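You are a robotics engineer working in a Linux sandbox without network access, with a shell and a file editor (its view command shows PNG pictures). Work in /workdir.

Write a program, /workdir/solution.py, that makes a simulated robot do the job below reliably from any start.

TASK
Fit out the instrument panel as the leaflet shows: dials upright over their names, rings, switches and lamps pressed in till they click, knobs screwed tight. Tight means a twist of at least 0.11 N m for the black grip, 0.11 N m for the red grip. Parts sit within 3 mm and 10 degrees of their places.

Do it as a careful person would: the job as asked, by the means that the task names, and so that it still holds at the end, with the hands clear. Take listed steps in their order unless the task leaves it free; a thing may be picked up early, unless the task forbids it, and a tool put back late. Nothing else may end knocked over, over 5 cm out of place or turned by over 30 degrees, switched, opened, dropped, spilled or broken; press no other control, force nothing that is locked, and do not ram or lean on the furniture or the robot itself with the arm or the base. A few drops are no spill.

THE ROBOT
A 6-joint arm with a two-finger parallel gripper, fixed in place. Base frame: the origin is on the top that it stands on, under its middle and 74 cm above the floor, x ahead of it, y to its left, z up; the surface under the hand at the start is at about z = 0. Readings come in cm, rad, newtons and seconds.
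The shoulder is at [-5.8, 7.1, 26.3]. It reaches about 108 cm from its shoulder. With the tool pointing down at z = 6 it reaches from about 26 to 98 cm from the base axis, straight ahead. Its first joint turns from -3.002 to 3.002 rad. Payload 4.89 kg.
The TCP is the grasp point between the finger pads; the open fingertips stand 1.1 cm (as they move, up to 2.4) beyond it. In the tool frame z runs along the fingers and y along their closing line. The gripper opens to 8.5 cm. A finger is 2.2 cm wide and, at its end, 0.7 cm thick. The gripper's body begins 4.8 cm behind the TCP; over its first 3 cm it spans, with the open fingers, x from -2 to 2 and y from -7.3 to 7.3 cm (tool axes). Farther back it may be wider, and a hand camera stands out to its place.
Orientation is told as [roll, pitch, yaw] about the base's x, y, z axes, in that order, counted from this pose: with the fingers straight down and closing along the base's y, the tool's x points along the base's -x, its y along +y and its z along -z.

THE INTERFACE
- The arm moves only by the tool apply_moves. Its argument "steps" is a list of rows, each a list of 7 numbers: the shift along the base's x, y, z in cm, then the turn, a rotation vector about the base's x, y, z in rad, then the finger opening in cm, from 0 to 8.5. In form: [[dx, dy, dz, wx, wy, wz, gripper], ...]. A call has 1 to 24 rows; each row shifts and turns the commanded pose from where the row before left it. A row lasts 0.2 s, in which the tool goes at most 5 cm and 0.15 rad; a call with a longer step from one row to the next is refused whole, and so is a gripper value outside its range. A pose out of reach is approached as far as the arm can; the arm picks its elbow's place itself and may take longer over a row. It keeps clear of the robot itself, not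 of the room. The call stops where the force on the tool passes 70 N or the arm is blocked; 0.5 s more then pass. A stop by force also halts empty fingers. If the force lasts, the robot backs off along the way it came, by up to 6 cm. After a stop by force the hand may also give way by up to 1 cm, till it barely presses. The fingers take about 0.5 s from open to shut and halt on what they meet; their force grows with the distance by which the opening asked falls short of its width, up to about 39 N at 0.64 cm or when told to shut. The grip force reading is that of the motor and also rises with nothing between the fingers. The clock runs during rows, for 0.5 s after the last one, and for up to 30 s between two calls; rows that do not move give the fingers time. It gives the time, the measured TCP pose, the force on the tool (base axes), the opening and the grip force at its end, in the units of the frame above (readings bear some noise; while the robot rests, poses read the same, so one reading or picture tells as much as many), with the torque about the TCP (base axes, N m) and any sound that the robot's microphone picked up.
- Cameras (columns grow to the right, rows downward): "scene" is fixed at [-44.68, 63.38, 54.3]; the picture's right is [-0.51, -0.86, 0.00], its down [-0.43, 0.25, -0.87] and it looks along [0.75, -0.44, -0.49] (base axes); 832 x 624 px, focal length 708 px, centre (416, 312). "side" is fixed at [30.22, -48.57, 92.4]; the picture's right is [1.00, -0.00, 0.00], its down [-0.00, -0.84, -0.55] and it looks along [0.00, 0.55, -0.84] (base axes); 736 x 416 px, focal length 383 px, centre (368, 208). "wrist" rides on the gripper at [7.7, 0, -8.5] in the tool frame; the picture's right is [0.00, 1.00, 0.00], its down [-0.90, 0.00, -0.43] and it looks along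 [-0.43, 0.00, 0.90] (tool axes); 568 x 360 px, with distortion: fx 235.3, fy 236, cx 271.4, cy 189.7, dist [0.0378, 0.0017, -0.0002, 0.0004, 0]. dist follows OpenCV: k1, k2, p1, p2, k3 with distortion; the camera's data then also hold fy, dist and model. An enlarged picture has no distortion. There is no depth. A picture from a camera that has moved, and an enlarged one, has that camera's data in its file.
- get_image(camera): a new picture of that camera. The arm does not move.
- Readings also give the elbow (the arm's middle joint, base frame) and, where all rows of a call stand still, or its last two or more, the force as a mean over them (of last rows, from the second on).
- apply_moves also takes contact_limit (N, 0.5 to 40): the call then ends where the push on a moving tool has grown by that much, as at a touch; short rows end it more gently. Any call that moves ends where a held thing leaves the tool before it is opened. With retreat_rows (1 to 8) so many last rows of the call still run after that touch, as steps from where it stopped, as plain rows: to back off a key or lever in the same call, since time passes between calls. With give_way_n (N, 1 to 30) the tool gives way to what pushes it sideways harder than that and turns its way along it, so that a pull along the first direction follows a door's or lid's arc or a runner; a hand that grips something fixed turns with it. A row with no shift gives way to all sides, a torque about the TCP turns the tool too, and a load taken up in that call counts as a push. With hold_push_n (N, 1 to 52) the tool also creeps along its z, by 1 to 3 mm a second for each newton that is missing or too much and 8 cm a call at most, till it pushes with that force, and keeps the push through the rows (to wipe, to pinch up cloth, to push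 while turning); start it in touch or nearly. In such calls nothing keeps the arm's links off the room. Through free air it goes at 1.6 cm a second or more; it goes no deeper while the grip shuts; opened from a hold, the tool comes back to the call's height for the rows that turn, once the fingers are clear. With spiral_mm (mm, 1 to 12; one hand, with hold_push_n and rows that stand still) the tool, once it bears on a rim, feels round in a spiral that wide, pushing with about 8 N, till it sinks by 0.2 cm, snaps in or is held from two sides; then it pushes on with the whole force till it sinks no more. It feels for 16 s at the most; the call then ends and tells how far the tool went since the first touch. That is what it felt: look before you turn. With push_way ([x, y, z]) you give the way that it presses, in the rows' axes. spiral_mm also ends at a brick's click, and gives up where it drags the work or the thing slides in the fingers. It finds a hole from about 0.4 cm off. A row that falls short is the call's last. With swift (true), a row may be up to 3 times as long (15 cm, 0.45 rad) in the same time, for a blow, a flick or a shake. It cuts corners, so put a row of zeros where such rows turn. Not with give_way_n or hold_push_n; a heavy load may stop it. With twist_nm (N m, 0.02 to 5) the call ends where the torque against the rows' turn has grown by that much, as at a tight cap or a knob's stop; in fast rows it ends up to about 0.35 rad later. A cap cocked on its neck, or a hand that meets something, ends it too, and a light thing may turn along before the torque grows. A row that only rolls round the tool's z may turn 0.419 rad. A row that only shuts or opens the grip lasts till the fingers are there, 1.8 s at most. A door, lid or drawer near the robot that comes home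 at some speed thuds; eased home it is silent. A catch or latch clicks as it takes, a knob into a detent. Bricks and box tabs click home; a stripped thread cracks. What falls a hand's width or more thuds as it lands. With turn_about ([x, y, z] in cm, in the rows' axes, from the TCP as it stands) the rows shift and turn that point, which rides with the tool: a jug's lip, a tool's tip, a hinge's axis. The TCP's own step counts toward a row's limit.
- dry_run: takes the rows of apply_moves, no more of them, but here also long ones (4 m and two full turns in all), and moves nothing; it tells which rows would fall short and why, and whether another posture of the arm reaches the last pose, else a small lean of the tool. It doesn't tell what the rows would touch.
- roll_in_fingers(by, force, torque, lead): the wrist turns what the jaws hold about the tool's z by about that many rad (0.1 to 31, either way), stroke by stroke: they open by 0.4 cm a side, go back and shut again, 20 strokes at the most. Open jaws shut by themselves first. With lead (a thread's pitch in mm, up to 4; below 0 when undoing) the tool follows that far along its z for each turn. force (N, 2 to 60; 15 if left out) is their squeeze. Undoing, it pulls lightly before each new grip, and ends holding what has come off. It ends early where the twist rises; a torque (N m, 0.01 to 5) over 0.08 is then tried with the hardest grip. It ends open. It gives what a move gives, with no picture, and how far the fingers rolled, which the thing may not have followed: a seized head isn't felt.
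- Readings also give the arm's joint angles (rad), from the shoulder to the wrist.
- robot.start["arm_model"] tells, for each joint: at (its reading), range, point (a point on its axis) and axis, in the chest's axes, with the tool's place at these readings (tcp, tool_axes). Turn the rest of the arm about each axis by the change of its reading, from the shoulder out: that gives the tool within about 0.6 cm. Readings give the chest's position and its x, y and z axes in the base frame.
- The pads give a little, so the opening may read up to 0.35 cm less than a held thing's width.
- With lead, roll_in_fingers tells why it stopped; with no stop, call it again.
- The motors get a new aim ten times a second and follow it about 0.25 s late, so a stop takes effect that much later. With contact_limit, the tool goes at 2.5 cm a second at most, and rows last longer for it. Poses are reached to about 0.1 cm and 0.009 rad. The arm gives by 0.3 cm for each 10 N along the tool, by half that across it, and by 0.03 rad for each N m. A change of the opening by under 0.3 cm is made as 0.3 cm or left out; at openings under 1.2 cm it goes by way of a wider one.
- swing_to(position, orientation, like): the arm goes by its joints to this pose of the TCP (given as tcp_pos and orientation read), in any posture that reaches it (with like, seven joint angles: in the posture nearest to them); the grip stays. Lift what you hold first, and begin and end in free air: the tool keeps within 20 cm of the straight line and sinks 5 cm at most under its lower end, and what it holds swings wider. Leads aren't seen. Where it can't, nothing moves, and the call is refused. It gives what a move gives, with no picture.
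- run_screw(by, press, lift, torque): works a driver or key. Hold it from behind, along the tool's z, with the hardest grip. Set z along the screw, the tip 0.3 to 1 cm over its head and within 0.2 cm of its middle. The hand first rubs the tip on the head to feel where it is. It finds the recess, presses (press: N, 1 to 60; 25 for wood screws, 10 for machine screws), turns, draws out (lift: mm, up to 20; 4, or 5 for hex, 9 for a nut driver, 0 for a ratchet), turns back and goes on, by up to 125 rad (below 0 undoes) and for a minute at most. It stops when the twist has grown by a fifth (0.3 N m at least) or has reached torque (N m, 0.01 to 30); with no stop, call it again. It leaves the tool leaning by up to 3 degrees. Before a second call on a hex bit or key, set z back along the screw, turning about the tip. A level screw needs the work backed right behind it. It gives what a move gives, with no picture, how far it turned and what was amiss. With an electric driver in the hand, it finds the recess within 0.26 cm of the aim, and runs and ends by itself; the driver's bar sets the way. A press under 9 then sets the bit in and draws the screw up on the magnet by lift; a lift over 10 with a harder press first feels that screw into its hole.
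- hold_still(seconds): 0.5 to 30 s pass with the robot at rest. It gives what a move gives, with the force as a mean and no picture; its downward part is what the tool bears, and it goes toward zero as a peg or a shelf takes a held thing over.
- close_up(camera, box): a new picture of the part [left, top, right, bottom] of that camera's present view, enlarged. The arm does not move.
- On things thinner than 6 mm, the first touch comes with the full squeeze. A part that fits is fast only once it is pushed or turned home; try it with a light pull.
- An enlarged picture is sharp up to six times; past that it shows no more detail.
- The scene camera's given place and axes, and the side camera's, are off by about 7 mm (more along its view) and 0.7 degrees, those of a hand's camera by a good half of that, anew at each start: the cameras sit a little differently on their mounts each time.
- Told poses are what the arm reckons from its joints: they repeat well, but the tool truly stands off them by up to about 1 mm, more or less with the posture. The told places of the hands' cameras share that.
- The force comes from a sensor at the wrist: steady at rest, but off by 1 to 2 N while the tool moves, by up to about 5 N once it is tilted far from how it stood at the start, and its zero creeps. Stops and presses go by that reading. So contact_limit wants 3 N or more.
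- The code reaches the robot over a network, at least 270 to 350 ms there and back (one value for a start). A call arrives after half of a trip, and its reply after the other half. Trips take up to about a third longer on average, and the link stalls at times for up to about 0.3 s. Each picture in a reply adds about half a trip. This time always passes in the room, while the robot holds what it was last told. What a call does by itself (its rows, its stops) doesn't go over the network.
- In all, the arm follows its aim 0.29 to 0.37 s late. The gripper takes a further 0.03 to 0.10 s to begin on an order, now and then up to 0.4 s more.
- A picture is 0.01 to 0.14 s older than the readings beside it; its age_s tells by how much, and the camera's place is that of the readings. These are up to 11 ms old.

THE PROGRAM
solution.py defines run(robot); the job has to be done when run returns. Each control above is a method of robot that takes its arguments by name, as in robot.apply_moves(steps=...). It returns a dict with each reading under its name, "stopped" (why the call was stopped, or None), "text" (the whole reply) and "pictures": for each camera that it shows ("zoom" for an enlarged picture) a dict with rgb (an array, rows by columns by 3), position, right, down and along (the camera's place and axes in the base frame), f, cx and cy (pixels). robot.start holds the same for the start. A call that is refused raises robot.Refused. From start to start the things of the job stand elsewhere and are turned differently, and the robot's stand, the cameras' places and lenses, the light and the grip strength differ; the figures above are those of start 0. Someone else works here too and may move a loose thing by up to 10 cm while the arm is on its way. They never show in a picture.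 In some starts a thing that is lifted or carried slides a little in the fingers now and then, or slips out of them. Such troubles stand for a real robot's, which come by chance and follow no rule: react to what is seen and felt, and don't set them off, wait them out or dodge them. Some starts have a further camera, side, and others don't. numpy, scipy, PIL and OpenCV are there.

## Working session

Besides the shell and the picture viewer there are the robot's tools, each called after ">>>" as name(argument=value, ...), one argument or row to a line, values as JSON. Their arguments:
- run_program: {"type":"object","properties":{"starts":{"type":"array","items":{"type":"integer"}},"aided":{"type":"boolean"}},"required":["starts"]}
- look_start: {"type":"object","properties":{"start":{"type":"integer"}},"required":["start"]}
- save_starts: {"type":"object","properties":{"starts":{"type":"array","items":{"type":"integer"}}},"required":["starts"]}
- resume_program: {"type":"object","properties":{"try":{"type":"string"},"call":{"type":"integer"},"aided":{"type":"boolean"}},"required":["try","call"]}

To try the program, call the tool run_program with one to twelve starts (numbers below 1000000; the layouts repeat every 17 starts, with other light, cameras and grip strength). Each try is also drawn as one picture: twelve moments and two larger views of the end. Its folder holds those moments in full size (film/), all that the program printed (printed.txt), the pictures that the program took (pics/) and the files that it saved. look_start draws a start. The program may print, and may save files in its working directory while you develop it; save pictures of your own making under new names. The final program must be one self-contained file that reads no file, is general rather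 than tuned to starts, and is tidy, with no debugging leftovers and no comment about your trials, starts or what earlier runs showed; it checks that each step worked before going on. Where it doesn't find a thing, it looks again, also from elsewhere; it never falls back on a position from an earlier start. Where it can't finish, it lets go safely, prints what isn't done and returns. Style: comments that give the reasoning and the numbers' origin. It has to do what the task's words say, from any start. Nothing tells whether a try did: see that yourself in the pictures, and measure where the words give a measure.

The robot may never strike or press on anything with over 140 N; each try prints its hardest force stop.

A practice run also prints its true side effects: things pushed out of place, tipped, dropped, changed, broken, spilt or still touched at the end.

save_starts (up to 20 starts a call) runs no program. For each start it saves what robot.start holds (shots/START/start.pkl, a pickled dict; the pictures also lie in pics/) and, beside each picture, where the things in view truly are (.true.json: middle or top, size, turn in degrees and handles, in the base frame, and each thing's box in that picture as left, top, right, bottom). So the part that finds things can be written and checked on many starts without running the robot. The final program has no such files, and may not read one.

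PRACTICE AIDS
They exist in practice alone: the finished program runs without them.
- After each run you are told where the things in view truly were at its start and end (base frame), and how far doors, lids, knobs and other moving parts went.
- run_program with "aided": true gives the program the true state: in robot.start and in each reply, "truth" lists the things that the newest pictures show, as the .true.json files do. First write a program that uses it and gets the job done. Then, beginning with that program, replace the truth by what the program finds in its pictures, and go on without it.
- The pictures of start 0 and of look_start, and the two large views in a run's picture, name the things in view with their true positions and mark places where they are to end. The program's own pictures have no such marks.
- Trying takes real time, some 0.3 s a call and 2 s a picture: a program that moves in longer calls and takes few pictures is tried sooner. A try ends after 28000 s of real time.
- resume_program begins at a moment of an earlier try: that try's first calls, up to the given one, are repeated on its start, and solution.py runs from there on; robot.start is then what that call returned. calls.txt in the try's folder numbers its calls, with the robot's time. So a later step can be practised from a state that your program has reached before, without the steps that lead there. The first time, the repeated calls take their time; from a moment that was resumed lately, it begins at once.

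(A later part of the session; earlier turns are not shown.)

```bash
cd /workdir; cat src/60_fitter.py
```

```text
# ---------------------------------------------------------------------------------------------
# Fetching and fitting
# ---------------------------------------------------------------------------------------------

# How each kind of part is handled, measured from pictures and by touch:
#   tips   the fingertips' height when it is picked up
#   rise   how much higher it stands in its seat
#   entry  how far it goes down into or onto its seat (a knob: before it is turned)
Handling = namedtuple("Handling", "tips rise entry")
HANDLING = {"gauge": Handling(2.36, 1.8, 2.1), "ring": Handling(0.4, 4.0, 1.3), "toggle": Handling(2.2, 1.9, 1.4),
            "lens": Handling(2.65, 1.9, 1.2), "key": Handling(2.8, 2.3, 1.4), "knob": Handling(0.3, 6.3, 0.6)}
# What clicks in is pressed from above with the fingertips: on the ring's band, or either side of the
# lever.  A dome takes one fingertip alone, since two that share its top chatter on it.  These are
# the opening, how far the hand stands aside, and the height of the pressed surface when home.
PRESSES = {"ring": (4.2, 0.0, 5.62), "toggle": (1.25, 0.0, 5.05), "lens": (1.3, 1.0, 5.75)}
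KEYED = ("gauge", "toggle", "key")      # these must keep their turn
HOVER = 1.6         # the last stop over a seat: room for a part that has slid down in the fingers
HOME = 0.4          # a part that stands no higher than this is in its seat; on a rim it stands 0.6 to 2.2 high
FEEL, CREEP = 0.25, 0.13    # cm a row where a touch is possible, and where it is sure: the impact grows with the speed
ALL_ROUND = np.arange(24) * np.pi / 12
LEANS = (0.0, 0.2, -0.2, 0.35, -0.35, 0.5, -0.5, 0.65, -0.65, 0.8, -0.8, 0.95)
# What to put up with, in rising order: a swing to the wrist's other posture, a leaning hand, setting a
# part down to grip it anew, and a swing with the part in hand, which takes it 30 cm high.
SWING_COST, LEAN_COST, REGRIP_COST, LOADED_SWING_COST = 1.0, 2.5, 4.5, 9.0
Way = namedtuple("Way", "cost pose back posture gap part", defaults=[None])


def measure(view, part, white):
    """Fits one expected part."""
    if part.kind == "gauge":        # in its seat, a ring may cover the dial's edge
        return fit_gauge(view, part.xy, part.z, 1.95 if part.z else 2.4)
    if part.kind == "ring":
        return fit_ring(view, part.xy, part.z)
    return fit_outline(view, part, white, turns=(-0.15, 0.0, 0.15))


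def askew(seen, part, degrees):
    """A seat leaves a part no room to shift, but one that stands high on the rim looks 0.7 cm off and more."""
    return (seen.name != part.name or abs(wrap(seen.angle - part.angle)) > np.radians(degrees)
            or np.linalg.norm(seen.xy - part.xy) > 0.6)


def headings_for(part):
    """The jaws close square to a part's axis, and on the flats of toggle and key."""
    if part.kind in ("toggle", "key"):
        return np.arctan2(*part.R[1::-1, part.across]) + np.array([0.5, -0.5]) * np.pi
    headings = np.arctan2(*part.R[1::-1, 2]) + ALL_ROUND
    return headings[abs(unit(headings + np.pi / 2) @ part.R[:2, 2]) < 0.13]


def tips_drop(width, lean):
    """How far the fingertips' lowest corner is below the TCP."""
    return tip_reach(width) * np.cos(lean) + 1.1 * abs(np.sin(lean))


def grasp_pose(part, heading, lean=0.0):
    """The pose whose fingertips reach 0.7 cm below the place where the part is best held, but stay off
    what it lies on.  A leaning finger has a corner lowest, and bears best with that corner under the place."""
    place = part.placed(np.array([0, 0, HANDLING[part.kind].tips + 0.7]))
    p = place - Pose((0, 0, 0), heading, lean).R @ [-1.1 * np.clip(lean / 0.8, -1, 1), 0, tip_reach(part.width)]
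    return Pose(at_height(p, max(place[2] - 0.7, part.foot + 0.2) + tips_drop(part.width, lean)), heading, lean)


def righted(part, grasp):
    """A fallen part and the grasp on it, as they are once the hand's lean has turned it upright.  The
    hand turns it by 1.8 rad at the most, so one that is upside down only gets onto its side."""
    if not part.fallen:
        return part, grasp
    tip, z = np.arctan2(part.R[:2, 2] @ unit(grasp.heading), part.R[2, 2]), part.z
    if abs(tip) > 1.9:
        tip, z = tip - np.sign(tip) * np.pi / 2, part.middle[2] - part.width / 2
    turn = Rotation.from_rotvec(-tip * grasp.R[:, 1])
    return (Part(part.name, part.xy, grasp.heading + (1 - part.across) * np.pi / 2, part.score, z),
            Pose(part.middle + turn.apply(grasp.p - part.middle), grasp.heading, grasp.lean - tip))


def carried(grasp, part, xy, turn, z=0.0):
    """The tool's pose that takes a part, gripped at `grasp`, to another place, turn and height.  If the
    fingers reach below where a stem begins, they stay that much higher and the part drops the rest."""
    width, (part, grasp) = part.width, righted(part, grasp)
    lowest = RACK_TOP * (part.kind in ON_RACKS) + 0.1 + tips_drop(width, grasp.lean)
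    p = at_height(xy + turn2(turn) @ (grasp.p[:2] - part.xy), z + max(grasp.p[2] - part.z, lowest))
    return Pose(p, grasp.heading + turn, grasp.lean)


def stands_up(part, grasp):
    """Whether the hand can stand a part on the bench: it has no stem, and the lean stays within bounds."""
    return part.kind not in ON_RACKS and min(LEANS) <= righted(part, grasp)[1].lean <= max(LEANS)


def on_bench(grasp, part, xy, turn):
    """The tool's pose that puts a part on the bench: upright if it can, else as it lay."""
    if stands_up(part, grasp):
        return carried(grasp, part, xy, turn)
    p = at_height(xy + turn2(turn) @ (grasp.p[:2] - part.xy), grasp.p[2] - part.foot)
    return Pose(p, grasp.heading + turn, grasp.lean)


class Fitter:
    def __init__(self, robot):
        self.arm = Arm(robot)
        self.kin, self.mover = self.arm.kin, Mover(self.arm)
        self.bench = Bench(self.arm, self.mover)
        self.held = None        # the part in the hand, as it stood when it was gripped
        self.taken = None       # the way by which it was taken, with the tool's pose at the grip
        self.tried = []         # the grips tried in this step
        self.astray = None      # a part that was let go in its seat, till it has passed its check
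        self.lost = None        # the name of a part that may have fallen, and where to look first

    # --- Choosing ways -------------------------------------------------------------------------

    def ways(self, pose, gaps, solids, height, plumb=None):
        """The ways to come down to a pose from `height` above it, in either posture.  Down to `plumb`
        above it, a leaning hand may come along its fingers.  The cost counts the joints' travel, and
        things that stand within 0.8 cm beside the fingers."""
        up, back = np.array([0.0, 0.0, 1.0]), -pose.R[:, 2]
        for posture in (USUAL, FLIPPED):
            joints = self.kin.allows(pose, posture, 0.03)
            if joints is None:
                continue
            for straight in (height, 3.0, plumb) if plumb and pose.lean else (height,):
                path = [pose.shifted(straight * up), pose.shifted(straight * up + (height - straight) / back[2] * back)]
                if (all(self.kin.allows(step, posture, 0.03) is not None for step in path)
                        and clearance(self.mover.skin(between(pose, path[0], 4) + between(*path, 4), OPEN), self.mover.solids) > 1.3):
                    break
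            else:
                continue
            moving = 0.08 * abs(joints - self.arm.reading["joint angles"]).max()
            for choice, gap in enumerate(gaps):
                skin = hand_points(gap) @ pose.R.T + pose.p
                if clearance(skin, solids) > 0.05 and skin[:, 2].min() > 0.1:
                    room = np.array([solid.distance(skin + 0.6 * up).min() for solid in solids])
                    yield Way(moving + 0.5 * choice + 4 * (np.maximum(0.8 - room, 0) ** 2).sum(), pose, path, posture, gap)

    def go_above(self, ways, gap=None):
        """Goes to the top of the cheapest way that the robot's dry run passes all along, also 4 mm
        nearer to its base, which leaves room to correct the aim.  Returns that way, or None."""
        ways, swing = list(ways), SWING_COST if self.held is None else LOADED_SWING_COST
        for _ in range(min(len(ways), 60)):
            way = ways.pop(np.argmin([way.cost + swing * (way.posture != self.arm.posture) for way in ways]))
            inward = at_height(-0.4 * unit(self.kin.bearing(way.pose.p)), 0.0)
            then = [way.back[0], way.pose] + [pose.shifted(inward) for pose in (way.pose, *way.back)]
            if self.mover.reach(way.back[-1], way.posture, gap, then):
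                return way
        return None

    def around_seat(self, seat, but=None):
        return [solid for solid in self.bench.obstacles(but) if -0.3 < solid.distance(at_height(seat, 4.0)) < 22]

    def ways_to_seat(self, part, grasp, seat):
        """The ways to bring a part, gripped at `grasp`, to its seat.  Only an upright hand turns a knob,
        and a fallen part that can stand on the bench gets a proper grip there first."""
        if (part.kind == "knob" and grasp.lean) or (part.fallen and part.kind not in ON_RACKS):
            return []
        how, solids = HANDLING[part.kind], self.around_seat(seat, part)
        turns = ALL_ROUND - grasp.heading
        if part.kind in KEYED:
            turns = self.bench.panel.angle - righted(part, grasp)[0].angle + np.pi * np.arange(1 + part.fallen)
        return [way for turn in turns for way in self.ways(carried(grasp, part, seat, turn, how.rise),
                                                           [part.width + 0.9], solids, how.entry + HOVER)]

    def ways_to_pick(self, part, seat, leans):
        """The ways to pick a part up, with the cost of getting it into its seat."""
        solids = [solid for solid in self.bench.obstacles(but=part) if solid.distance(part.middle) < 22]
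        gaps, onward = [part.width + 1.3, part.width + 0.7], {}
        plumb = 3.0 if part.kind in ON_RACKS or part.z else 0.5     # a stem has to be drawn out straight
        for lean in leans:
            for heading in headings_for(part):
                for way in self.ways(grasp_pose(part, heading, lean), gaps, solids, OVER_ALL + 0.3 - part.foot, plumb):
                    key = (heading * (part.kind in KEYED or part.fallen), lean)
                    if key not in onward:
                        onward[key] = self.ways_to_seat(part, way.pose, seat)
                    later = [to.cost + LOADED_SWING_COST * (to.posture != way.posture) for to in onward[key]]
                    if stands_up(part, way.pose):
                        later.append(REGRIP_COST)
                    elif part.fallen:       # it can at least be moved to where the hand has room to lean
                        later.append(3 * REGRIP_COST)
                    if later:
                        leaning = LEAN_COST * (lean != 0) + 3 * (lean ** 2 + righted(part, way.pose)[1].lean ** 2)
                        yield way._replace(cost=way.cost + leaning + min(later) + 3 * (part.score < SURE[part.kind]), part=part)

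    # --- Picking up ----------------------------------------------------------------------------

    def close_look(self, part):
        around = at_height(level_grid(part.xy, part.radius + 1.0, part.radius + 1.0), part.middle[2])
        return measure(self.arm.look(around), part, self.bench.white)

    def holds(self, part):
        return abs(self.arm.width - part.width) < 0.3

    def go_to_pick(self, parts, seat):
        """Goes over the handiest of the parts.  The hand leans only where an upright one doesn't get at
        any: close to the arm's base, or at the end of its reach.  Grips that have failed cost more.  Returns
        the way, or None."""
        for leans, limit in ((LEANS[:1], LEAN_COST + 1), (LEANS, np.inf)):
            ways = [way._replace(cost=way.cost + sum(2.0 for pose in self.tried if np.linalg.norm(pose.p - way.pose.p) < 2
                                                     and abs(wrap(pose.heading - way.pose.heading)) < 0.8))
                    for part in parts for way in self.ways_to_pick(part, seat, leans)]
            way = self.go_above((way for way in ways if way.cost < limit), OPEN)
            if way is not None:
                self.tried.append(way.pose)
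                return way
        return None

    def pick(self, name, seat):
        """Picks up a part of this name.  Things may have been moved since they were last seen, so
        the grip is aimed by pictures from right above, and planned anew if they differ."""
        near = None
        for _ in range(8):
            if not self.bench.search([name], near):
                self.lost = name, self.bench.panel.origin if near is None else near
                raise Trouble("it was not found")
            parts = self.bench.named(name)
            if name not in ("bezel ring", "toggle"):
                parts = [max(parts, key=lambda part: part.score)]
            way = self.go_to_pick(parts, seat)
            if way is None:     # the part, or what seems to be in the way, may have been misread
                near = parts[0].xy
                self.bench.forget_around(near)
                continue
            part = way.part
            near = part.xy
            self.bench.look()
            seen = self.close_look(next((new for new in self.bench.named(name) if np.linalg.norm(new.xy - near) < 2), part))
            self.bench.forget(part)
            if seen.score < 0.92 * SURE[seen.kind]:
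                continue
            self.bench.parts.append(seen)
            aimed = grasp_pose(seen, way.pose.heading + (seen.angle - part.angle) * (seen.kind in ("toggle", "key")), way.pose.lean)
            skin = hand_points(way.gap) @ aimed.R.T + aimed.p
            if seen.name == name and np.linalg.norm(seen.xy - part.xy) < 0.6 and clearance(skin, self.bench.obstacles(but=seen)) > 0:
                if self.grip(seen, aimed, way):
                    return
        raise Trouble("it could not be gripped")

    def recover(self, seat):
        """Finds the lost part and picks it up, unless it has landed where the usual search sees it."""
        for _ in range(2):
            part = self.bench.find_fallen(*self.lost)
            if part is None or (part.tilt < 0.2 and abs(part.z) < 0.4):
                self.lost = None
                self.bench.look()
                return
            self.lost = part.name, part.xy
            way = self.go_to_pick([part], seat)
            if way is not None and self.grip(part, way.pose, way):
                return
        raise Trouble("it has fallen where it cannot be gripped")

    def back_out(self, path):
        """Leaves along a path, or straight for its end if that is barred."""
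        if not self.arm.go(*path) and not self.arm.go(path[-1]):
            raise Trouble("the hand cannot back out")

    def grip(self, part, pose, way):
        """Grips a part at a pose close to the way's, and lifts it.  False if it isn't there."""
< truncated lines 259-261 >
...ap=way.gap, rest=2)
        # Down to the height of the tallest loose part at speed, then feeling for anything in the way.
        if pose.lean or part.z or part.fallen:
            down = arm.go(path[0], pose, step=FEEL, contact_limit=7)
        else:
            down = arm.go(pose.at(pose.p[2] + 5.1 - how.tips), rest=0) and arm.go(pose, step=FEEL, contact_limit=7)
        if down:
            arm.settle(pose)
            arm.jaws(max(part.width - 1.0, 0.0))    # the full force; shut any further, empty fingers would reach lower
        if not down or not self.holds(part):
            arm.jaws(way.gap)
            self.back_out(path)
            return False
        self.bench.forget(part)
        self.held, self.astray, self.lost = part, None, None
        # A part in a rack or seat pulls the hand to its middle, and is drawn out from there so as not to rub.
        pull = (arm.p - pose.p) @ pose.R[:, 1] * pose.R[:, 1]
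        self.taken = way._replace(pose=Pose(arm.p - pull, pose.heading, pose.lean), back=path)
        self.mover.load = (part.body - pose.p) @ pose.R
        drawn = pose.shifted(pull + [0, 0, min(2.0, path[0].p[2] - pose.p[2])])
        arm.go(pose.shifted(pull), drawn, step=0.6, rest=0)
        self.back_out([step.shifted(pull) for step in path])
        if not self.holds(part):
            raise Trouble("it was lost in lifting")
        return True

    def let_go(self, gap):
        self.arm.jaws(gap)
        self.held, self.mover.load = None, np.zeros((0, 3))

    # --- Putting down --------------------------------------------------------------------------

    def rise(self, z):
        """Straight up.  Fingers that pressed on something may be told that they have lost it."""
        for _ in range(3):
            if self.arm.go(self.arm.pose.at(z)):
                return
        raise Trouble("the hand cannot rise")

    def touch_down(self, z):
        """Creeps straight down to a height at most; True if something was met."""
        return not self.arm.go(self.arm.pose.at(z), step=CREEP, contact_limit=5, rest=0)

    def ease(self):
        """Takes a push off the tool, down to about 3 N, so that nothing jumps when the jaws open."""
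        if self.arm.force[2] > 4:
            self.arm.go(self.arm.pose.shifted([0, 0, 0.03 * (self.arm.force[2] - 3)]))

    def caught(self):
        """Whether the held part is held from both sides.  A move of 3 mm to either side meets with
        over 9 N in all in a seat, and with 4 N of friction at most on a rim."""
        arm = self.arm
        pose, pushes = arm.pose, []
        for side in (1, -1):
            arm.go(pose.shifted(0.3 * side * pose.R[:, 1]), step=CREEP, rest=2)
            pushes.append(-side * arm.force @ pose.R[:, 1])
        arm.go(pose)
        return sum(pushes) > 7

    def insert(self, way):
        """Lowers the held part from the top of a way into a seat.  If it stops high, a push takes it over
        a chamfer; else it is on the rim, where a spiral finds the hole, or it has slid down in the
        fingers and is in all the same."""
        arm, how, home = self.arm, HANDLING[self.held.kind], way.pose.p[2]
        hover = way.pose.at(home + how.entry + HOVER)
        arm.heard = ""
        arm.settle(hover)
        inside = self.touch_down(home - 0.6)
        for search in ({}, {"spiral_mm": 5}):
            if inside and arm.p[2] > home + HOME and self.holds(self.held):
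                arm.rows(arm.still(5), hold_push_n=10, push_way=[0, 0, -1], **search)
        self.ease()
        if self.clicked():      # a part that snaps home may leave the fingers with that
            return
        if inside and np.linalg.norm(arm.p - way.pose.p) > HOME:
            overlap = SHAPES[self.held.kind][:, 2].max() - how.tips     # it cannot have slid further than this
            inside = arm.p[2] - home < overlap + 0.25 and self.caught()
        if not inside or not self.holds(self.held):
            self.rise(hover.p[2])
            raise Trouble("it did not go into its seat")

    def lay(self, way, part):
        """Comes down a way till the held part rests, and leaves it there as `part`.  One that had fallen
        may settle any way up."""
        self.arm.go(way.back[0], way.pose.shifted([0, 0, -0.6]), step=CREEP, contact_limit=5, rest=0)
        if self.arm.p[2] < way.pose.p[2] + HOVER:
            if self.held.fallen:
                self.lost = part.name, part.xy
            else:
                self.bench.parts.append(part)
            self.let_go(way.gap)
        self.back_out(way.back)

    def put_on_bench(self):
        """Puts the held part on a free spot that an upright hand comes down to in either posture.  One
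        that had fallen gets room for a leaning hand."""
        part, grasp = self.held, self.taken.pose
        solids = self.bench.obstacles()
        spots = self.bench.panel.to_base(level_grid((0, -8), (46, 14), 2.0).reshape(-1, 2))
        room = np.min([solid.distance(at_height(spots, 1.0)) for solid in solids], axis=0) - part.radius
        costs = np.linalg.norm(spots - self.arm.p[:2], axis=1) + 10 * np.maximum((12 if part.fallen else 5) - room, 0)
        gaps = [part.width + 1.0]
        handy = (spot for spot in spots[np.argsort(costs)]
                 if all(self.kin.allows(Pose(at_height(spot, z), self.kin.bearing(spot) + 1.2), posture, 0.1) is not None
                        for posture in (USUAL, FLIPPED) for z in (2.0, 15.0)))
        for spot in islice(handy, 12):
            way = self.go_above(way for turn in ALL_ROUND[::2]
                                for way in self.ways(on_bench(grasp, part, spot, turn), gaps, solids, OVER_ALL + 0.3))
            if way is not None:
                self.lay(way, Part(part.name, spot, part.angle + way.pose.heading - grasp.heading, part.score))
            if self.held is None:
                return

    def put_back(self):
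        """Puts the held part back where it was taken from."""
        part, way = self.held, self.taken
        if not self.mover.reach(way.back[-1], way.posture):
            return
        if part.fallen or (part.kind not in ON_RACKS and not part.z):
            return self.lay(way, part)
        self.arm.go(way.back[0])
        self.insert(way)
        self.let_go(way.gap)
        if part.z:
            self.astray = part
        else:
            self.bench.parts.append(part)
        self.back_out(way.back)

    def put_away(self):
        """Frees the hand.  A part with a stem stands only in its rack."""
        if not self.holds(self.held):
            self.lost = self.held.name, self.arm.p[:2]
            self.let_go(self.arm.width)
        if self.held is not None and (self.held.kind not in ON_RACKS or self.held.fallen):
            self.put_on_bench()
        if self.held is not None:
            self.put_back()
        if self.held is not None:
            raise Trouble("there is no place to set it down")

    # --- Fitting -------------------------------------------------------------------------------

    def clicked(self):
        return re.search(r"heard:.*(snap|click)", self.arm.heard) is not None

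    def press(self, part):
        """Presses a seated part from above, harder and harder, till it clicks."""
        arm = self.arm
        gap, aside, top = PRESSES[part.kind]
        # A toggle's head leaves room beside its lever only along its long side.
        headings = part.angle + np.array([0, np.pi]) if part.kind == "toggle" else arm.pose.heading + ALL_ROUND
        poses = [Pose(at_height(part.xy + side * aside * unit(heading + np.pi / 2), top + tip_reach(gap)), heading)
                 for heading in headings for side in ((1, -1) if aside else (0,))]
        # The arm gives outwards under load, which a single finger bears best if it is the inner one.
        way = self.go_above((way._replace(cost=way.cost - 0.4 * self.kin.radius(pose.p)) for pose in poses
                             for way in self.ways(pose, [gap], self.around_seat(part.xy), 3.5)), gap)
        if way is None:
            raise Trouble("there is no way to press it")
        if abs(arm.width - gap) > 0.3:
            arm.jaws(gap)
        arm.settle(way.pose.shifted([0, 0, 1.2]))
        # Unclicked, a part stands up to 0.25 cm high; whatever is met much sooner is not to be forced.
        if self.touch_down(way.pose.p[2] - 0.4) and arm.p[2] < way.pose.p[2] + 0.8:
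            for force in (24, 37, 50):      # push fits take 45 N at the most
                if not self.clicked():
                    arm.rows(arm.still(6), hold_push_n=force)
        self.rise(way.back[-1].p[2])
        if not self.clicked():
            raise Trouble("it did not click")

    def roll(self, by, torque=0.22):
        """Turns a knob along its thread (M6, pitch 1 mm), up to twice the twist that the task asks
        for.  Returns how far, and why it stopped."""
        reply = self.arm.call("roll_in_fingers", by=by, force=15, torque=torque, lead=1.0 if by > 0 else -1.0)
        self.arm.resync()
        self.arm.gap = 0.0 if "still held" in reply["text"] else self.arm.width
        rolled = re.search(r"fingers rolled: ([-\d.]+)", reply["text"])
        return abs(float(rolled.group(1))) if rolled else 0.0, "".join(re.findall(r"stopped:.*", reply["text"]))

    def screw(self, way):
        """Turns a knob down its stud.  The stud has six turns of thread; a knob that is tight before
        four is cross-threaded, and is taken off again."""
        arm, rolled, why = self.arm, 0.0, ""
        slid = arm.p[2] - way.pose.p[2]
        if abs(slid) > HOME:    # after one turn the jaws are open, and can take the knob at its proper depth
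            rolled, why = self.roll(2 * np.pi)
            arm.go(arm.pose.shifted([0, 0, -slid]), step=CREEP, contact_limit=5)
        while not why and rolled < 60:
            more, why = self.roll(24)
            rolled += max(more, 1.0)
        tight = "rose to the torque" in why and rolled > 25
        if tight or "still held" not in self.roll(-31, 0.3)[1]:
            self.let_go(way.gap)
        self.rise(way.back[-1].p[2] + 1.0)
        if not tight:
            raise Trouble("it did not get tight")

    def seen_in_seat(self, part):
        """Looks at a part in its seat; in glare or shade also from other sides, and takes the best look."""
        looks = [self.close_look(part)]
        for turn in (0.0, 1.6, -1.6):
            if looks[-1].score < SURE[part.kind] and self.bench.go_over_panel(self.bench.panel.from_base(part.xy), 13, turn):
                looks.append(self.close_look(part))
        best = max(looks, key=lambda seen: seen.score)
        return best if best.score > 0.7 * SURE[part.kind] else None

    def inspect(self, part):
        """A part that has been let go must be within half the turn allowed."""
        self.astray = self.seen_in_seat(part)
        if self.astray is None:
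            self.lost = part.name, part.xy
            raise Trouble("it is not to be seen in its seat")
        if askew(self.astray, part, 5):
            raise Trouble("it sits askew")

    def check_dial(self, seat):
        """A ring that rubs on its way down may turn the dial.  Then it comes off again, and the dial's
        step is taken up anew."""
        dial = min(self.bench.fitted, key=lambda part: np.linalg.norm(part.xy - seat))
        seen = self.seen_in_seat(dial)
        if seen is not None and askew(seen, dial, 7):
            self.retake(seat)
            if self.held is not None:
                self.put_away()
            self.astray = seen
            self.bench.fitted.remove(dial)
            self.bench.left.insert(0, (dial.name, self.bench.left[0][1]))
            raise Trouble("it turned its dial")

    def retake(self, seat):
        """Grips the part that was let go in its seat, if it is still there."""
        way = self.go_to_pick([self.astray], seat)
        if way is None:
            raise Trouble("there is no way to take it out again")
        if not self.grip(self.astray, way.pose, way):
            self.astray, self.lost = None, (self.astray.name, seat)

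    def bring(self, name, seat):
        """Gets a part of this name over its seat, and returns the way down."""
        for _ in range(6):
            if self.held is None and self.astray is not None:
                self.retake(seat)
            if self.held is None and self.lost is not None:
                self.recover(seat)
            if self.held is None:
                self.pick(name, seat)
            if self.held.name == name:
                way = self.go_above(way for way in self.ways_to_seat(self.held, self.taken.pose, seat)
                                    if way.posture == self.arm.posture or self.held.kind in ON_RACKS)
                if way is not None and self.holds(self.held):
                    return way
            self.put_away()
        raise Trouble("its seat is out of reach")

    def fit(self, name, seat):
        way = self.bring(name, seat)
        part = Part(name, seat, self.bench.panel.angle, self.held.score, HANDLING[self.held.kind].rise)
        self.insert(way)
        if part.kind == "knob":
            self.screw(way)
        else:
            self.astray = part
            self.let_go(way.gap)
            self.rise(OVER_ALL + 1.5)
            if part.kind not in PRESSES:
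                self.inspect(part)
            elif not self.clicked():
                if part.kind == "ring":
                    self.check_dial(seat)
                self.press(part)
        self.astray, self.tried = None, []
        self.bench.fitted.append(part)

    def work(self):
        """Does the steps in their order, with four tries for each.  After a trouble the part is gripped
        anew, which also mends a grip gone askew."""
        troubles = []
        while self.bench.left:
            name, seat = step = self.bench.left[0]
            try:
                self.fit(name, self.bench.panel.to_base(seat))
                self.bench.left.pop(0)
            except Trouble:
                troubles.append(step)
                if troubles.count(step) == 4:
                    raise
                if self.held is not None:
                    with suppress(Trouble):
                        self.put_away()

    def withdraw(self):
        """Ends with an empty hand, well over the panel."""
        with suppress(Trouble):
            if self.held is not None:
                self.put_away()
        with suppress(Trouble):
            if self.held is not None:
                height = self.arm.p[2]
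                self.arm.go(self.arm.pose.at(0.0), step=FEEL, contact_limit=5)
                self.let_go(self.arm.width + 1.0)
                self.rise(height)
            for posture in (self.arm.posture, USUAL) if self.bench.panel is not None else ():
                if any(self.bench.go_over_panel((0, 0), 20, turn, posture) for turn in ALL_ROUND[::3]):
                    break
```

```bash
cd /workdir; cat src/25_room.py; sed -n 255,265p src/60_fitter.py
```

```text
# ---------------------------------------------------------------------------------------------
# Keeping clear of things
# ---------------------------------------------------------------------------------------------

class Solid:
    """A convex body, as the planes that bound it."""

    def __init__(self, normals, offsets):
        size = np.linalg.norm(normals, axis=1)
        self.normals, self.offsets = np.array(normals) / size[:, None], np.array(offsets) / size

    def distance(self, points):
        """Never more than the true distance; below zero inside."""
        return (points @ self.normals.T - self.offsets).max(-1)

    def hides(self, eye, points):
        """Whether the body cuts the lines from the eye to the points."""
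        start, slope = self.normals @ eye - self.offsets, (points - eye) @ self.normals.T
        crossing = -start / np.where(abs(slope) < 1e-9, 1e-9, slope)
        enter = np.where(slope < 0, crossing, 0.0).max(-1)
        return enter < np.where(slope >= 0, crossing, 0.995).min(-1)


def prism(outline, bottom, top):
    """An upright body over a convex outline that runs anticlockwise."""
    outline = np.asarray(outline, float)
    sides = np.roll(outline, -1, 0) - outline
    normals = np.c_[sides[:, 1], -sides[:, 0]]
    return Solid(np.r_[at_height(normals, 0.0), [[0, 0, 1], [0, 0, -1]]], np.r_[(normals * outline).sum(1), top, -bottom])


def post(centre, radius, bottom, top):
    return prism(np.asarray(centre)[:2] + radius / np.cos(np.pi / 12) * unit(np.arange(12) * np.pi / 6), bottom, top)


def block(centre, angle, half, bottom, top):
    corners = np.array([[1, -1], [1, 1], [-1, 1], [-1, -1]]) * half
    return prism(np.asarray(centre)[:2] + corners @ turn2(angle).T, bottom, top)


# The robot's own stand, measured from pictures: a plate that overhangs the bench, its round
# foot, and the arm's base on it.
STAND = [block((2.25, -4.75), 0.0, (13.9, 16.9), 6.8, 10.1), post((0, 0), 12.0, -1, 7), post((6, 0), 7.6, 10, 33)]


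def hand_points(gap):
    """Points on the hand's skin in the tool frame, from its data and from side pictures."""
    reach, half = tip_reach(gap), gap / 2
    sections = [(half, reach), (half + 0.7, reach)]
    sections += [(y, reach - back) for y in (half, half + 1.35) for back in (0.65, 1.7, 2.8, 3.9)]
    points = [(x, y, z) for x in (-1.1, 0, 1.1) for y, z in sections]
    points += [(x, y, z) for x in (-1.4, 1.4) for y, z in ((half + 3.2, reach - 5), (half / 2 + 5, -6.5), (6.8, -9.5))]
    points += [(x, y, z) for x in (-2, 2) for y in (0, 3) for z in (-4.8, -7.5)]
    points += [(*(r * unit(a)), z) for r, z in ((3.8, -10.3), (3.8, -14), (4, -18), (6, -24)) for a in np.arange(5) * np.pi / 4]
    points += [(-5.3, 2, -8.5), (-5.3, 2, -12.3), (-3, 2, -8.5)]                            # the box at its back
    points += [(6.5, 1.4, -9.5), (8.8, 1.4, -8.4), (9.7, 1.4, -10.6), (7.5, 1.4, -11.7), (5, 1, -11.3)]  # the camera
    return np.r_[points, np.array(points) * [1, -1, 1]]


def clearance(points, solids):
    return min((solid.distance(points).min() for solid in solids), default=np.inf)


def between(start, goal, count=None):
    """Poses along the straight line, ending at the goal, by default a row apart; headings are taken
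    as they stand."""
    shift, turn, tilt = goal.p - start.p, goal.heading - start.heading, goal.lean - start.lean
    count = count or int(np.ceil(max(np.linalg.norm(shift) / 4.2, np.hypot(turn, tilt) / 0.135) - 1e-6))
    return [Pose(start.p + shift * t, start.heading + turn * t, start.lean + tilt * t) for t in np.arange(1, count + 1) / count]


class Mover:
    """Takes the hand, with what it holds, from place to place through free air."""

    def __init__(self, arm):
        self.arm, self.kin = arm, arm.kin
        self.solids = list(STAND)
        self.load = np.zeros((0, 3))    # points on the held thing, in the tool frame
        self.floor = 30.0               # how high to stay over whatever is not among the solids
        self.swing_bearing = 0.0

    def skin(self, poses, gap=None):
        points = np.r_[hand_points(self.arm.gap if gap is None else gap), self.load]
        return np.array([points @ pose.R.T + pose.p for pose in poses])

    def round_base(self, start, goal, inner, outer):
        """A way that first gets the hand upright between two distances from the first axis, where it
        is free to turn, and follows an arc there."""
        axis = self.kin.shoulder[:2]
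        ends = [Pose([np.clip(self.kin.radius(pose.p), inner, outer), self.kin.bearing(pose.p), pose.p[2]], pose.heading)
                for pose in (start, goal)]
        length = np.linalg.norm((ends[1].p - ends[0].p) * [1, max(ends[0].p[0], ends[1].p[0]), 1])
        count = int(max(length / 4.2, abs(goal.heading - start.heading) / 0.135)) + 1
        arc = [Pose(at_height(axis + pose.p[0] * unit(pose.p[1]), pose.p[2]), pose.heading) for pose in ends[:1] + between(*ends, count)]
        return between(start, arc[0]) + arc[1:] + between(arc[-1], goal)

    def routes(self, start, goal, posture):
        """Yields lists of poses from start to goal, lowest first: up, across, down."""
        first, last = self.kin.joints(start, posture), self.kin.allows(goal, posture)
        if first is None or last is None:
            return
        # The hand turns the way round that keeps its last joint within range.
        turn = (last[0] - first[0]) - (last[6] - first[6])
        goal = Pose(goal.p, start.heading + turn + wrap(goal.heading - start.heading - turn), goal.lean)
        low = self.floor - min(self.skin([Pose((0, 0, 0), 0.0, lean)])[..., 2].min() for lean in (start.lean, goal.lean))
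        room = min(1.2, clearance(self.skin([start, goal]), self.solids) - 0.1)
        for rise in ((0, 0), (0, 2), (2, 0), (2, 2), (0, 4.5), (4.5, 0), (4.5, 4.5), (0, 8), (8, 0), (8, 8), (13, 13), (18, 18)):
            up, over = start.at(max(start.p[2], low + rise[0])), goal.at(max(goal.p[2], low + rise[1]))
            for inner in (None, 25.0, 31.0, 37.0):
                across = between(up, over) if inner is None else self.round_base(up, over, inner, 85.0 if posture == USUAL else 52.0)
                route = between(start, up) + across + between(over, goal) or [goal]
                if self.passes(start, route, posture, room):
                    yield route

    def passes(self, start, route, posture, room):
        before = self.kin.joints(start, posture)
        for pose in route:
            joints = self.kin.allows(pose, posture, -0.04)
            if joints is None or abs(joints - before).max() > 1.0:
                return False
            before = joints
        fine = [pose for a, b in zip([start] + route, route) for pose in between(a, b, 2)]
        return clearance(self.skin(fine), self.solids) > room

    def can_reach(self, start, goal, posture):
        return next(self.routes(start, goal, posture), None) is not None

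    def route_to(self, goal, gap=None):
        """The first route from here that the robot's dry run passes too, or None."""
        routes = islice(self.routes(self.arm.pose, goal, self.arm.posture), 4)
        return next((route for route in routes if self.arm.in_reach(route, gap=gap)), None)

    def follow(self, route, gap=None):
        if route is not None and not self.arm.go(*route, gap=gap):
            raise Trouble("the way was cut short")
        return route is not None

    def reach(self, goal, posture=None, gap=None, then=()):
        """Moves to a pose through free air, if need be by way of a home pose.  False if there is no
        way, or if the poses `then` are out of reach from there; raises Trouble if the move was stopped."""
        posture = posture or self.arm.posture
        homes = (home for home in self.homes() if self.can_reach(home, goal, posture))
        if posture != self.arm.posture and (next(homes, None) is None or not self.swing()):
            return False
        route = self.route_to(goal, gap)
        if route is None and not self.can_reach(self.arm.pose, goal, posture):
            if any(self.follow(self.route_to(home)) for home in self.homes() if self.can_reach(home, goal, posture)):
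                route = self.route_to(goal, gap)
        if route is None or (then and not self.arm.in_reach(route, then, gap)):
            return False
        return self.follow(route, gap)

    def homes(self):
        """Poses in front of the arm that both postures reach."""
        for turn in (0.0, -0.35, 0.35, -0.7, 0.7):
            bearing = self.swing_bearing + turn
            yield Pose(at_height(self.kin.shoulder[:2] + 33 * unit(bearing), 19.0), bearing - 0.4 + np.pi / 2)

    def hop(self, joints):
        """Swings to these joint angles; False if that is refused.  The loss of a held thing is no
        reason to stay half way round."""
        p, R = self.kin.place(joints)
        orientation = Rotation.from_matrix(R @ FINGERS_DOWN).as_euler("xyz")
        try:
            reply = self.arm.call("swing_to", position=p.tolist(), orientation=orientation.tolist(), like=joints.tolist())
        except Trouble:
            return False
        self.arm.aim_p, self.arm.aim_R = p + self.arm.shift, R
        if reply["stopped"] and "held thing" not in reply["text"]:
            self.arm.resync()
            raise Trouble("the wrist's swing was stopped")
        return True

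    def swing(self):
        """Changes the wrist's posture.  Hops along the straight line between the two sets of joint
        angles keep the swing on a known way, on which the hand rises.  Half way the tool lies
        level, and swing_to takes a held thing past there only in a short hop."""
        posture = self.arm.posture
        points = np.r_[hand_points(self.arm.gap), self.load]
        for home in self.homes():
            first, last = self.kin.allows(home, posture), self.kin.allows(home, -posture)
            if first is None or last is None:
                continue
            way = [self.kin.place(joints) for joints in np.linspace(first, last, 13)]
            if clearance(np.array([points @ R.T + p for p, R in way]), self.solids) < 4 or not self.follow(self.route_to(home)):
                continue
            shares = (0.0, 0.33, 0.47, 0.53, 0.67, 1.0) if len(self.load) else (0.0, 0.33, 0.67, 1.0)
            hops = [first + (last - first) * share for share in shares]
            refused = next((count for count in range(1, len(hops)) if not self.hop(hops[count])), None)
            if refused is None:
                return True
            if not all(self.hop(joints) for joints in hops[:refused - 1][::-1]):
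                raise Trouble("the wrist cannot swing back")
        return False
            raise Trouble("the hand cannot back out")

    def grip(self, part, pose, way):
        """Grips a part at a pose close to the way's, and lifts it.  False if it isn't there."""
        arm, how = self.arm, HANDLING[part.kind]
        path = [Pose(step.p + pose.p - way.pose.p, pose.heading, pose.lean) for step in way.back]
        arm.go(path[1], gap=way.gap, rest=2)
        # Down to the height of the tallest loose part at speed, then feeling for anything in the way.
        if pose.lean or part.z or part.fallen:
            down = arm.go(path[0], pose, step=FEEL, contact_limit=7)
        else:
```

```bash
cd /workdir; cat src/50_bench.py src/70_job.py; cat src/10_geom.py
```

```text
# ---------------------------------------------------------------------------------------------
# The bench
# ---------------------------------------------------------------------------------------------

OVER_ALL = 9.0      # clears every part, loose or fitted: the knobs end highest, at 7.6
ON_RACKS = ("toggle", "lens", "key")
SEARCH_MIDDLE, SEARCH_HALF = np.array([0.0, -7.0]), np.array([62.0, 31.0])   # the bench, in the panel's frame

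# Where the panel is measured from: place, height, turn and posture.  Headings all round tell the camera's
# shift from the panel's, heights tell it from a tilt, and the flipped wrist reverses its own joints' errors.
PANEL_STOPS = [((0, 5), 14, 0.0, USUAL), ((-12, 0), 14, 1.2, USUAL), ((-6, 0), 20, 2.2, USUAL), ((12, 0), 14, -1.2, USUAL),
               ((6, 0), 20, -2.2, USUAL), ((0, -2), 12, 0.0, FLIPPED), ((-11, -2), 12, 1.2, FLIPPED), ((11, -2), 12, -1.2, FLIPPED)]


class Bench:
    """What is known of the bench: the panel, the loose parts, and how to look for them."""

    def __init__(self, arm, mover):
        self.arm, self.mover, self.kin = arm, mover, arm.kin
        self.panel = self.board = self.white = None     # its pose, its body, and the bench's colour
        self.left = list(STEPS)
        self.parts, self.racks, self.fitted = [], [], []
        self.cells = self.likely = self.unseen = None   # places on the bench, and their weights in a search
        self.viewpoints = []

    @property
    def wanted(self):
        return [name for name, _ in self.left]

    def set_panel(self, panel, spare=0.0):
        """Takes the panel's pose, with the leaflet that leans back behind it and the wall."""
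        self.panel = panel

        def behind(normals, offsets):
            normals = np.array(normals, float) @ turn3(panel.angle).T
            return Solid(normals, np.array(offsets) + spare + normals[:, :2] @ panel.origin)

        leaflet = behind([(0, -1, 0.45), (1, 0, 0), (-1, 0, 0), (0, 0, 1)], [-14, 22, 22, 28])
        self.kin.tall = [leaflet, behind([(0, -1, 0)], [-37])]
        self.mover.solids = STAND + self.kin.tall
        self.mover.floor = OVER_ALL
        self.mover.swing_bearing = self.kin.bearing(panel.origin)

    def go_over_panel(self, xy, z, turn, posture=None):
        """Goes to the lowest pose in reach over a place on the panel; `turn` counts from its up."""
        heading = self.panel.angle + np.pi / 2 + turn
        return any(self.mover.reach(Pose(at_height(self.panel.to_base(xy), z + lift), heading), posture) for lift in (0, 3, 6, 10))

    def measure_panel(self, guess):
        """Looks at a guessed panel from above, then fits it and the errors of the arm's readings
        together: the seats have less than 1 mm of play."""
        self.set_panel(guess, spare=4.0)
        if not any(self.go_over_panel((0, 0), 27, turn, USUAL) for turn in (0.0, 0.8, -0.8)):
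            return False
        view = self.arm.look()
        score, panel = spot_panel(view, guess.origin, 32, 0.4)
        if score < 0.35:
            return False
        self.set_panel(panel, spare=1.0)
        beside = at_height(panel.to_base(level_grid((0, -5), (40, 15), 1.0)), 0.0)
        self.white = bench_colour(view.sample(view.project(beside[view.in_sight(beside)])))
        views = [self.arm.look(at_height(panel.to_base(PANEL_OUTLINE), PANEL_TOP))]
        for xy, z, turn, posture in PANEL_STOPS:
            if self.go_over_panel(xy, z, turn, posture):
                views.append(self.arm.look(at_height(level_grid(panel.to_base(np.array(xy) * 0.7), 9.0, 9.0), PANEL_TOP)))
        panel, errors, share = fit_panel(views, panel)
        if share < 0.65 or len(views) < 4:
            return False
        self.arm.correct(errors)
        self.set_panel(panel)
        self.board = prism(panel.to_base(PANEL_OUTLINE), 0.0, PANEL_TOP)
        return True

    def panel_guesses(self):
        """The start pictures first, then the hand camera from high poses all round."""
        guesses = [spot_panel(View(picture), (35, 0), 100, 0.8) for picture in self.arm.robot.start["pictures"].values()]
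        yield from (panel for score, panel in sorted(guesses, key=lambda guess: -guess[0]) if score > 0.25)
        for bearing in (0.0, 0.7, -0.7, 1.4, -1.4):
            self.kin.tall, self.mover.solids, self.mover.floor = [], list(STAND), 32.0
            pose = Pose(at_height(self.kin.shoulder[:2] + 33 * unit(bearing), 42.0), bearing)
            if self.mover.reach(pose):
                score, panel = spot_panel(self.arm.look(), pose.p, 60, 0.8)
                if score > 0.25:
                    yield panel

    def find_panel(self):
        self.arm.go(self.arm.pose.at(max(self.arm.p[2], 38.0)))    # above the leaflet, wherever it stands
        if not any(self.measure_panel(guess) for guess in self.panel_guesses()):
            self.panel = None
            raise Trouble("the panel was not found")
        self.plan_survey()

    def plan_survey(self):
        """Works out which bench cells each of a set of viewpoints shows well."""
        local = level_grid(SEARCH_MIDDLE, SEARCH_HALF - 2, 3.0).reshape(-1, 2)
        away = prism(PANEL_OUTLINE, -1, 1).distance(at_height(local, 0.0))
        cells = at_height(self.panel.to_base(local), 1.0)
        free = (away > 1) & (np.min([solid.distance(cells) for solid in self.mover.solids], axis=0) > 1)
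        self.cells, self.likely = cells[free], np.exp(-away[free] / 15)
        self.unseen = np.ones(len(self.cells))
        for xy in level_grid((0, -10), (50, 20), 10.0).reshape(-1, 2):
            for turn in np.arange(8) * np.pi / 4:
                pose = Pose(at_height(self.panel.to_base(xy), 23.0), self.panel.angle + turn)
                if self.kin.allows(pose, USUAL, 0.1) is None or clearance(self.mover.skin([pose]), self.mover.solids) < 3:
                    continue
                self.viewpoints.append((pose, self.shown(self.arm.view_from(pose), self.cells)))

    def shown(self, view, points, slant=1.0):
        """Whether parts at these points would be in full view, within a slant from the plumb line."""
        good = np.linalg.norm(points[:, :2] - view.c[:2], axis=1) < slant * (view.c[2] - points[:, 2])
        for shift in at_height(2.6 * unit(np.arange(4) * np.pi / 2), 0.0):
            good &= view.in_sight(points + shift)
        for solid in self.mover.solids + [self.board]:
            good &= ~solid.hides(view.c, points)
        return good

    def look(self):
        """Takes a picture from where the hand stands, and brings the list of parts up to date."""
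        view = self.arm.look()

        def usable(points):
            local = self.panel.from_base(points)
            return (self.shown(view, points, 1.15) & (abs(local - SEARCH_MIDDLE) < SEARCH_HALF).all(-1)
                    & (self.board.distance(at_height(points, 1.0)) > 0.7))

        found = find_parts(view, self.white, self.wanted, usable, self.panel.angle)
        for old in self.parts:
            if old.name not in self.wanted or any(new.name == old.name and np.linalg.norm(new.xy - old.xy) < 2 for new in found):
                continue
            # Glare may hide a part once; a dial that was seen elsewhere has been moved.
            if self.shown(view, old.middle[None], 0.8)[0]:
                old.score /= 2
            if old.score > SURE[old.kind] / 2 and all(np.linalg.norm(new.xy - old.xy) > 2 for new in found):
                found.append(old)
            elif old.kind == "gauge" and old.score > SURE["gauge"] / 2 and all(new.name != old.name for new in found):
                found = [new for new in found if new.kind != "ring" or np.linalg.norm(new.xy - old.xy) > 2] + [old]
        self.parts = found
        for part in found:
            if part.kind in ON_RACKS and all(rack.distance(at_height(part.xy, 1.0)) > -0.5 for rack in self.racks):
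                self.racks.append(block(part.xy, self.panel.angle, (2.3, 1.55), 0.0, RACK_TOP))

    def look_around(self, near=None):
        """Looks from the viewpoint that shows most of what is least well seen, or of what lies
        round a place."""
        likely = self.likely if near is None else np.exp(-np.linalg.norm(self.cells[:, :2] - near, axis=1) / 6)

        def worth(viewpoint):
            pose, shown = viewpoint
            way = abs(self.kin.joints(pose, USUAL) - self.arm.reading["joint angles"]).max()
            return (likely * self.unseen)[shown].sum() / (1 + way / 12)

        for pose, shown in sorted(self.viewpoints, key=worth, reverse=True)[:30]:
            if self.mover.reach(pose, USUAL, OPEN):
                self.unseen[shown] *= 0.04
                return self.look()
        raise Trouble("no viewpoint is in reach")

    def named(self, name):
        return [part for part in self.parts if part.name == name]

    def forget(self, part):
        self.parts = [other for other in self.parts if other.kind != part.kind or np.linalg.norm(other.xy - part.xy) > 2]

    def forget_around(self, xy):
        self.parts = [part for part in self.parts if np.linalg.norm(part.xy - xy) > 10]
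        self.racks = [rack for rack in self.racks if rack.distance(at_height(xy, 1.0)) > 5]

    def search(self, names, near=None):
        """Looks around till a part for each of the names is known; False if the bench has been
        gone over twice in vain."""
        self.unseen[:] = 1.0
        for _ in range(16):
            if all(len(self.named(name)) >= names.count(name) for name in names):
                return True
            self.look_around(near if self.unseen.min() > 1e-3 else None)
        return False

    def views_round(self, place, half, unhidden):
        """Enlarged pictures of a square from three sides, as far as the hand gets there; if `unhidden`,
        only from where its middle shows."""
        views = []
        for heading in self.arm.pose.heading + np.array([0, 2, -2, 1, -1, 3]) * np.pi / 3:
            poses = [Pose(place + at_height(-back * unit(heading), z), heading)
                     for back, z in ((4, 12), (0, 12), (8, 18), (0, 18))]
            poses = (pose for pose in poses if not unhidden or self.shown(self.arm.view_from(pose), place[None])[0])
            if len(views) < 3 and any(self.mover.reach(pose, USUAL, OPEN) for pose in poses):
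                views.append(self.arm.look(at_height(level_grid(place, half, half), place[2])))
        return views

    def find_fallen(self, name, near):
        """Looks for a part that may lie any way up, from a place outwards; None if it isn't found.
        What looks like it in wide pictures is checked in close ones."""
        def fit(views, places):
            if len(views) < 2 or not places:
                return None
            return FallenFit(views, name, self.white, self.obstacles(), self.parts + self.fitted).best(places)

        centres = self.panel.to_base(level_grid(SEARCH_MIDDLE, (48, 16), 16.0).reshape(-1, 2))
        checked = []
        for centre in [near] + sorted(centres, key=lambda centre: np.linalg.norm(centre - near))[:9]:
            wide = self.views_round(at_height(centre, 2.5), 12.0, False)
            places = likely_places(wide, name, self.white, centre, 11.0, 12)
            for _ in range(3):
                part = fit(wide, [place for place in places if all(np.linalg.norm(place[0][:2] - xy) > 2.5 for xy in checked)])
                if part is None or part.score < FALLEN_MAYBE:
                    break
                checked.append(part.xy)
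                close = self.views_round(part.middle, 4.5, True)
                part = fit(close, [(part.middle, np.zeros(3))] + likely_places(close, name, self.white, part.xy, 3.5, 2))
                if part is not None and part.score > (FALLEN_RING_SURE if part.kind == "ring" else FALLEN_SURE):
                    return part
        return None

    def obstacles(self, but=None):
        """Everything that the fingers might meet."""
        parts = [part.solid for part in self.parts + self.fitted if part is not but]
        studs = [post(self.panel.to_base(xy), 0.6, 0.0, STUD_TOP) for xy in STUDS.values()]
        return self.mover.solids + self.racks + [self.board] + parts + studs


# ---------------------------------------------------------------------------------------------
# The job
# ---------------------------------------------------------------------------------------------

def run(robot):
    fitter = Fitter(robot)
    bench = fitter.bench
    try:
        bench.find_panel()
        bench.search(bench.wanted)
        fitter.work()
    except Trouble as trouble:
        print(f"Stopped at the {bench.wanted[0]}: {trouble}.")
    finally:
        fitter.withdraw()
        print("Not fitted: " + ", ".join(bench.wanted) + "." if bench.left else "The panel is fitted out.")
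import re
from collections import namedtuple
from contextlib import suppress
from functools import cached_property
from itertools import islice

import cv2
import numpy as np
from scipy.ndimage import gaussian_filter1d
from scipy.optimize import least_squares
from scipy.spatial.transform import Rotation

# Lengths are in cm, angles in rad and forces in N throughout.


class Trouble(Exception):
    """A step did not work as it should."""


def wrap(angle):
    return (angle + np.pi) % (2 * np.pi) - np.pi


def unit(angle):
    """Level unit vector(s) in the plane."""
    return np.stack([np.cos(angle), np.sin(angle)], -1)


def turn2(angle):
    c, s = np.cos(angle), np.sin(angle)
    return np.array([[c, -s], [s, c]])


def turn3(angle):
    return Rotation.from_rotvec([0, 0, angle]).as_matrix()


def at_height(xy, z):
    xy = np.asarray(xy, float)[..., :2]
    return np.concatenate([xy, np.broadcast_to(z, xy.shape[:-1])[..., None]], -1)


def sample(image, uv):
    """An image's values at pixel places of any shape; zero outside it."""
    flat = np.asarray(uv, np.float32).reshape(-1, 2)
    count, width = len(flat), 1024   # remap takes no side longer than 32767
    grid = np.zeros((-(-max(count, 1) // width) * width, 2), np.float32)
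    grid[:count] = flat
    values = cv2.remap(image, grid.reshape(-1, width, 2), None, cv2.INTER_LINEAR)
    return values.reshape((-1,) + image.shape[2:])[:count].reshape(uv.shape[:-1] + image.shape[2:])


FINGERS_DOWN = np.diag([-1.0, 1.0, -1.0])


def tool_axes(orientation):
    return Rotation.from_euler("xyz", orientation).as_matrix() @ FINGERS_DOWN


class Pose:
    """A tool pose.  The hand camera looks along `heading`, the jaws close across it, and
    `lean` swings the fingers about their closing line towards the camera's side."""

    def __init__(self, position, heading, lean=0.0):
        self.p, self.heading, self.lean = np.array(position, float), float(heading), float(lean)
        self.R = tool_axes([0.0, self.lean, self.heading])

    def shifted(self, shift):
        return Pose(self.p + shift, self.heading, self.lean)

    def at(self, z):
        return Pose(at_height(self.p, z), self.heading, self.lean)


class View:
    """One picture with its camera."""

    def __init__(self, picture):
        self.rgb = picture["rgb"]
        u, _, vt = np.linalg.svd(np.array([picture["right"], picture["down"], picture["along"]], float).T)
        self.c, self.R = np.array(picture["position"], float), u @ vt
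        self.f = np.array([picture["f"], picture.get("fy", picture["f"])])
        # The told centre counts from the picture's corner, arrays from the first pixel's middle.
        self.centre = np.array([picture["cx"], picture["cy"]]) - 0.5
        self.dist = np.array(picture.get("dist", np.zeros(5)), float)
        self.size = np.array(self.rgb.shape[1::-1])

    @cached_property
    def smooth(self):
        return cv2.GaussianBlur(self.rgb.astype(np.float32), (0, 0), 0.7)

    def project(self, points):
        q = (np.asarray(points, float) - self.c) @ self.R
        depth = np.maximum(q[..., 2], 1e-3)
        x, y = np.clip(q[..., 0] / depth, -9, 9), np.clip(q[..., 1] / depth, -9, 9)
        k1, k2, p1, p2, k3 = self.dist
        r2 = x * x + y * y
        k = 1 + r2 * (k1 + r2 * (k2 + r2 * k3))
        bent = np.stack([x * k + 2 * p1 * x * y + p2 * (r2 + 2 * x * x),
                         y * k + 2 * p2 * x * y + p1 * (r2 + 2 * y * y)], -1)
        return bent * self.f + self.centre

    def inside(self, uv, margin=2):
        return ((uv >= margin) & (uv <= self.size - 1 - margin)).all(-1)

    def in_sight(self, points):
        return ((points - self.c) @ self.R[:, 2] > 1) & self.inside(self.project(points))

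    def rays(self, uv):
        flat = ((np.asarray(uv, float) - self.centre) / self.f).reshape(-1, 1, 2)
        if self.dist.any():
            flat = cv2.undistortPoints(flat, np.eye(3), self.dist)
        return at_height(flat.reshape(-1, 2), 1.0) @ self.R.T

    def on_level(self, uv, z):
        """Where the pixels' rays meet the level plane at height z."""
        rays = self.rays(uv)
        return (self.c + rays * ((z - self.c[2]) / rays[:, 2])[:, None])[:, :2]

    def sample(self, uv):
        return sample(self.smooth, uv)


def level_grid(centre, half, step, angle=0.0):
    """Points of a level grid about `centre`, as rows by columns by 2, y growing with the rows."""
    nx, ny = np.round(np.broadcast_to(half, 2) / step).astype(int)
    grid = np.stack(np.meshgrid(np.arange(-nx, nx + 1), np.arange(-ny, ny + 1)), -1) * step
    return grid @ turn2(angle).T + np.asarray(centre)[:2]


def pixel_size(view, point):
    """How many cm a pixel spans at a point."""
    return float((point - view.c) @ view.R[:, 2] / view.f[0])


def plan_view(view, centre, half, step, z, blur):
    """The level plane at height z as seen from straight above, blurred to about `blur` cm."""
    image = view.sample(view.project(at_height(level_grid(centre, half, step), z)))
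    more = blur ** 2 - (1.1 * pixel_size(view, at_height(centre, z))) ** 2
    return cv2.GaussianBlur(image, (0, 0), np.sqrt(more) / step) if more > 0 else image


def edge_field(image, step, faint):
    """Edge directions as vectors of double the angle (so that light-to-dark equals dark-to-light),
    whose length nears 1 where the colours change by much more than the share `faint` per cm."""
    dy, dx = np.gradient(np.log(image + 12), step, axis=(0, 1))
    strength = (dx * dx + dy * dy).mean(-1) + faint ** 2
    return np.dstack([(dx * dx - dy * dy).mean(-1) / strength, (2 * dx * dy).mean(-1) / strength]).astype(np.float32)
```

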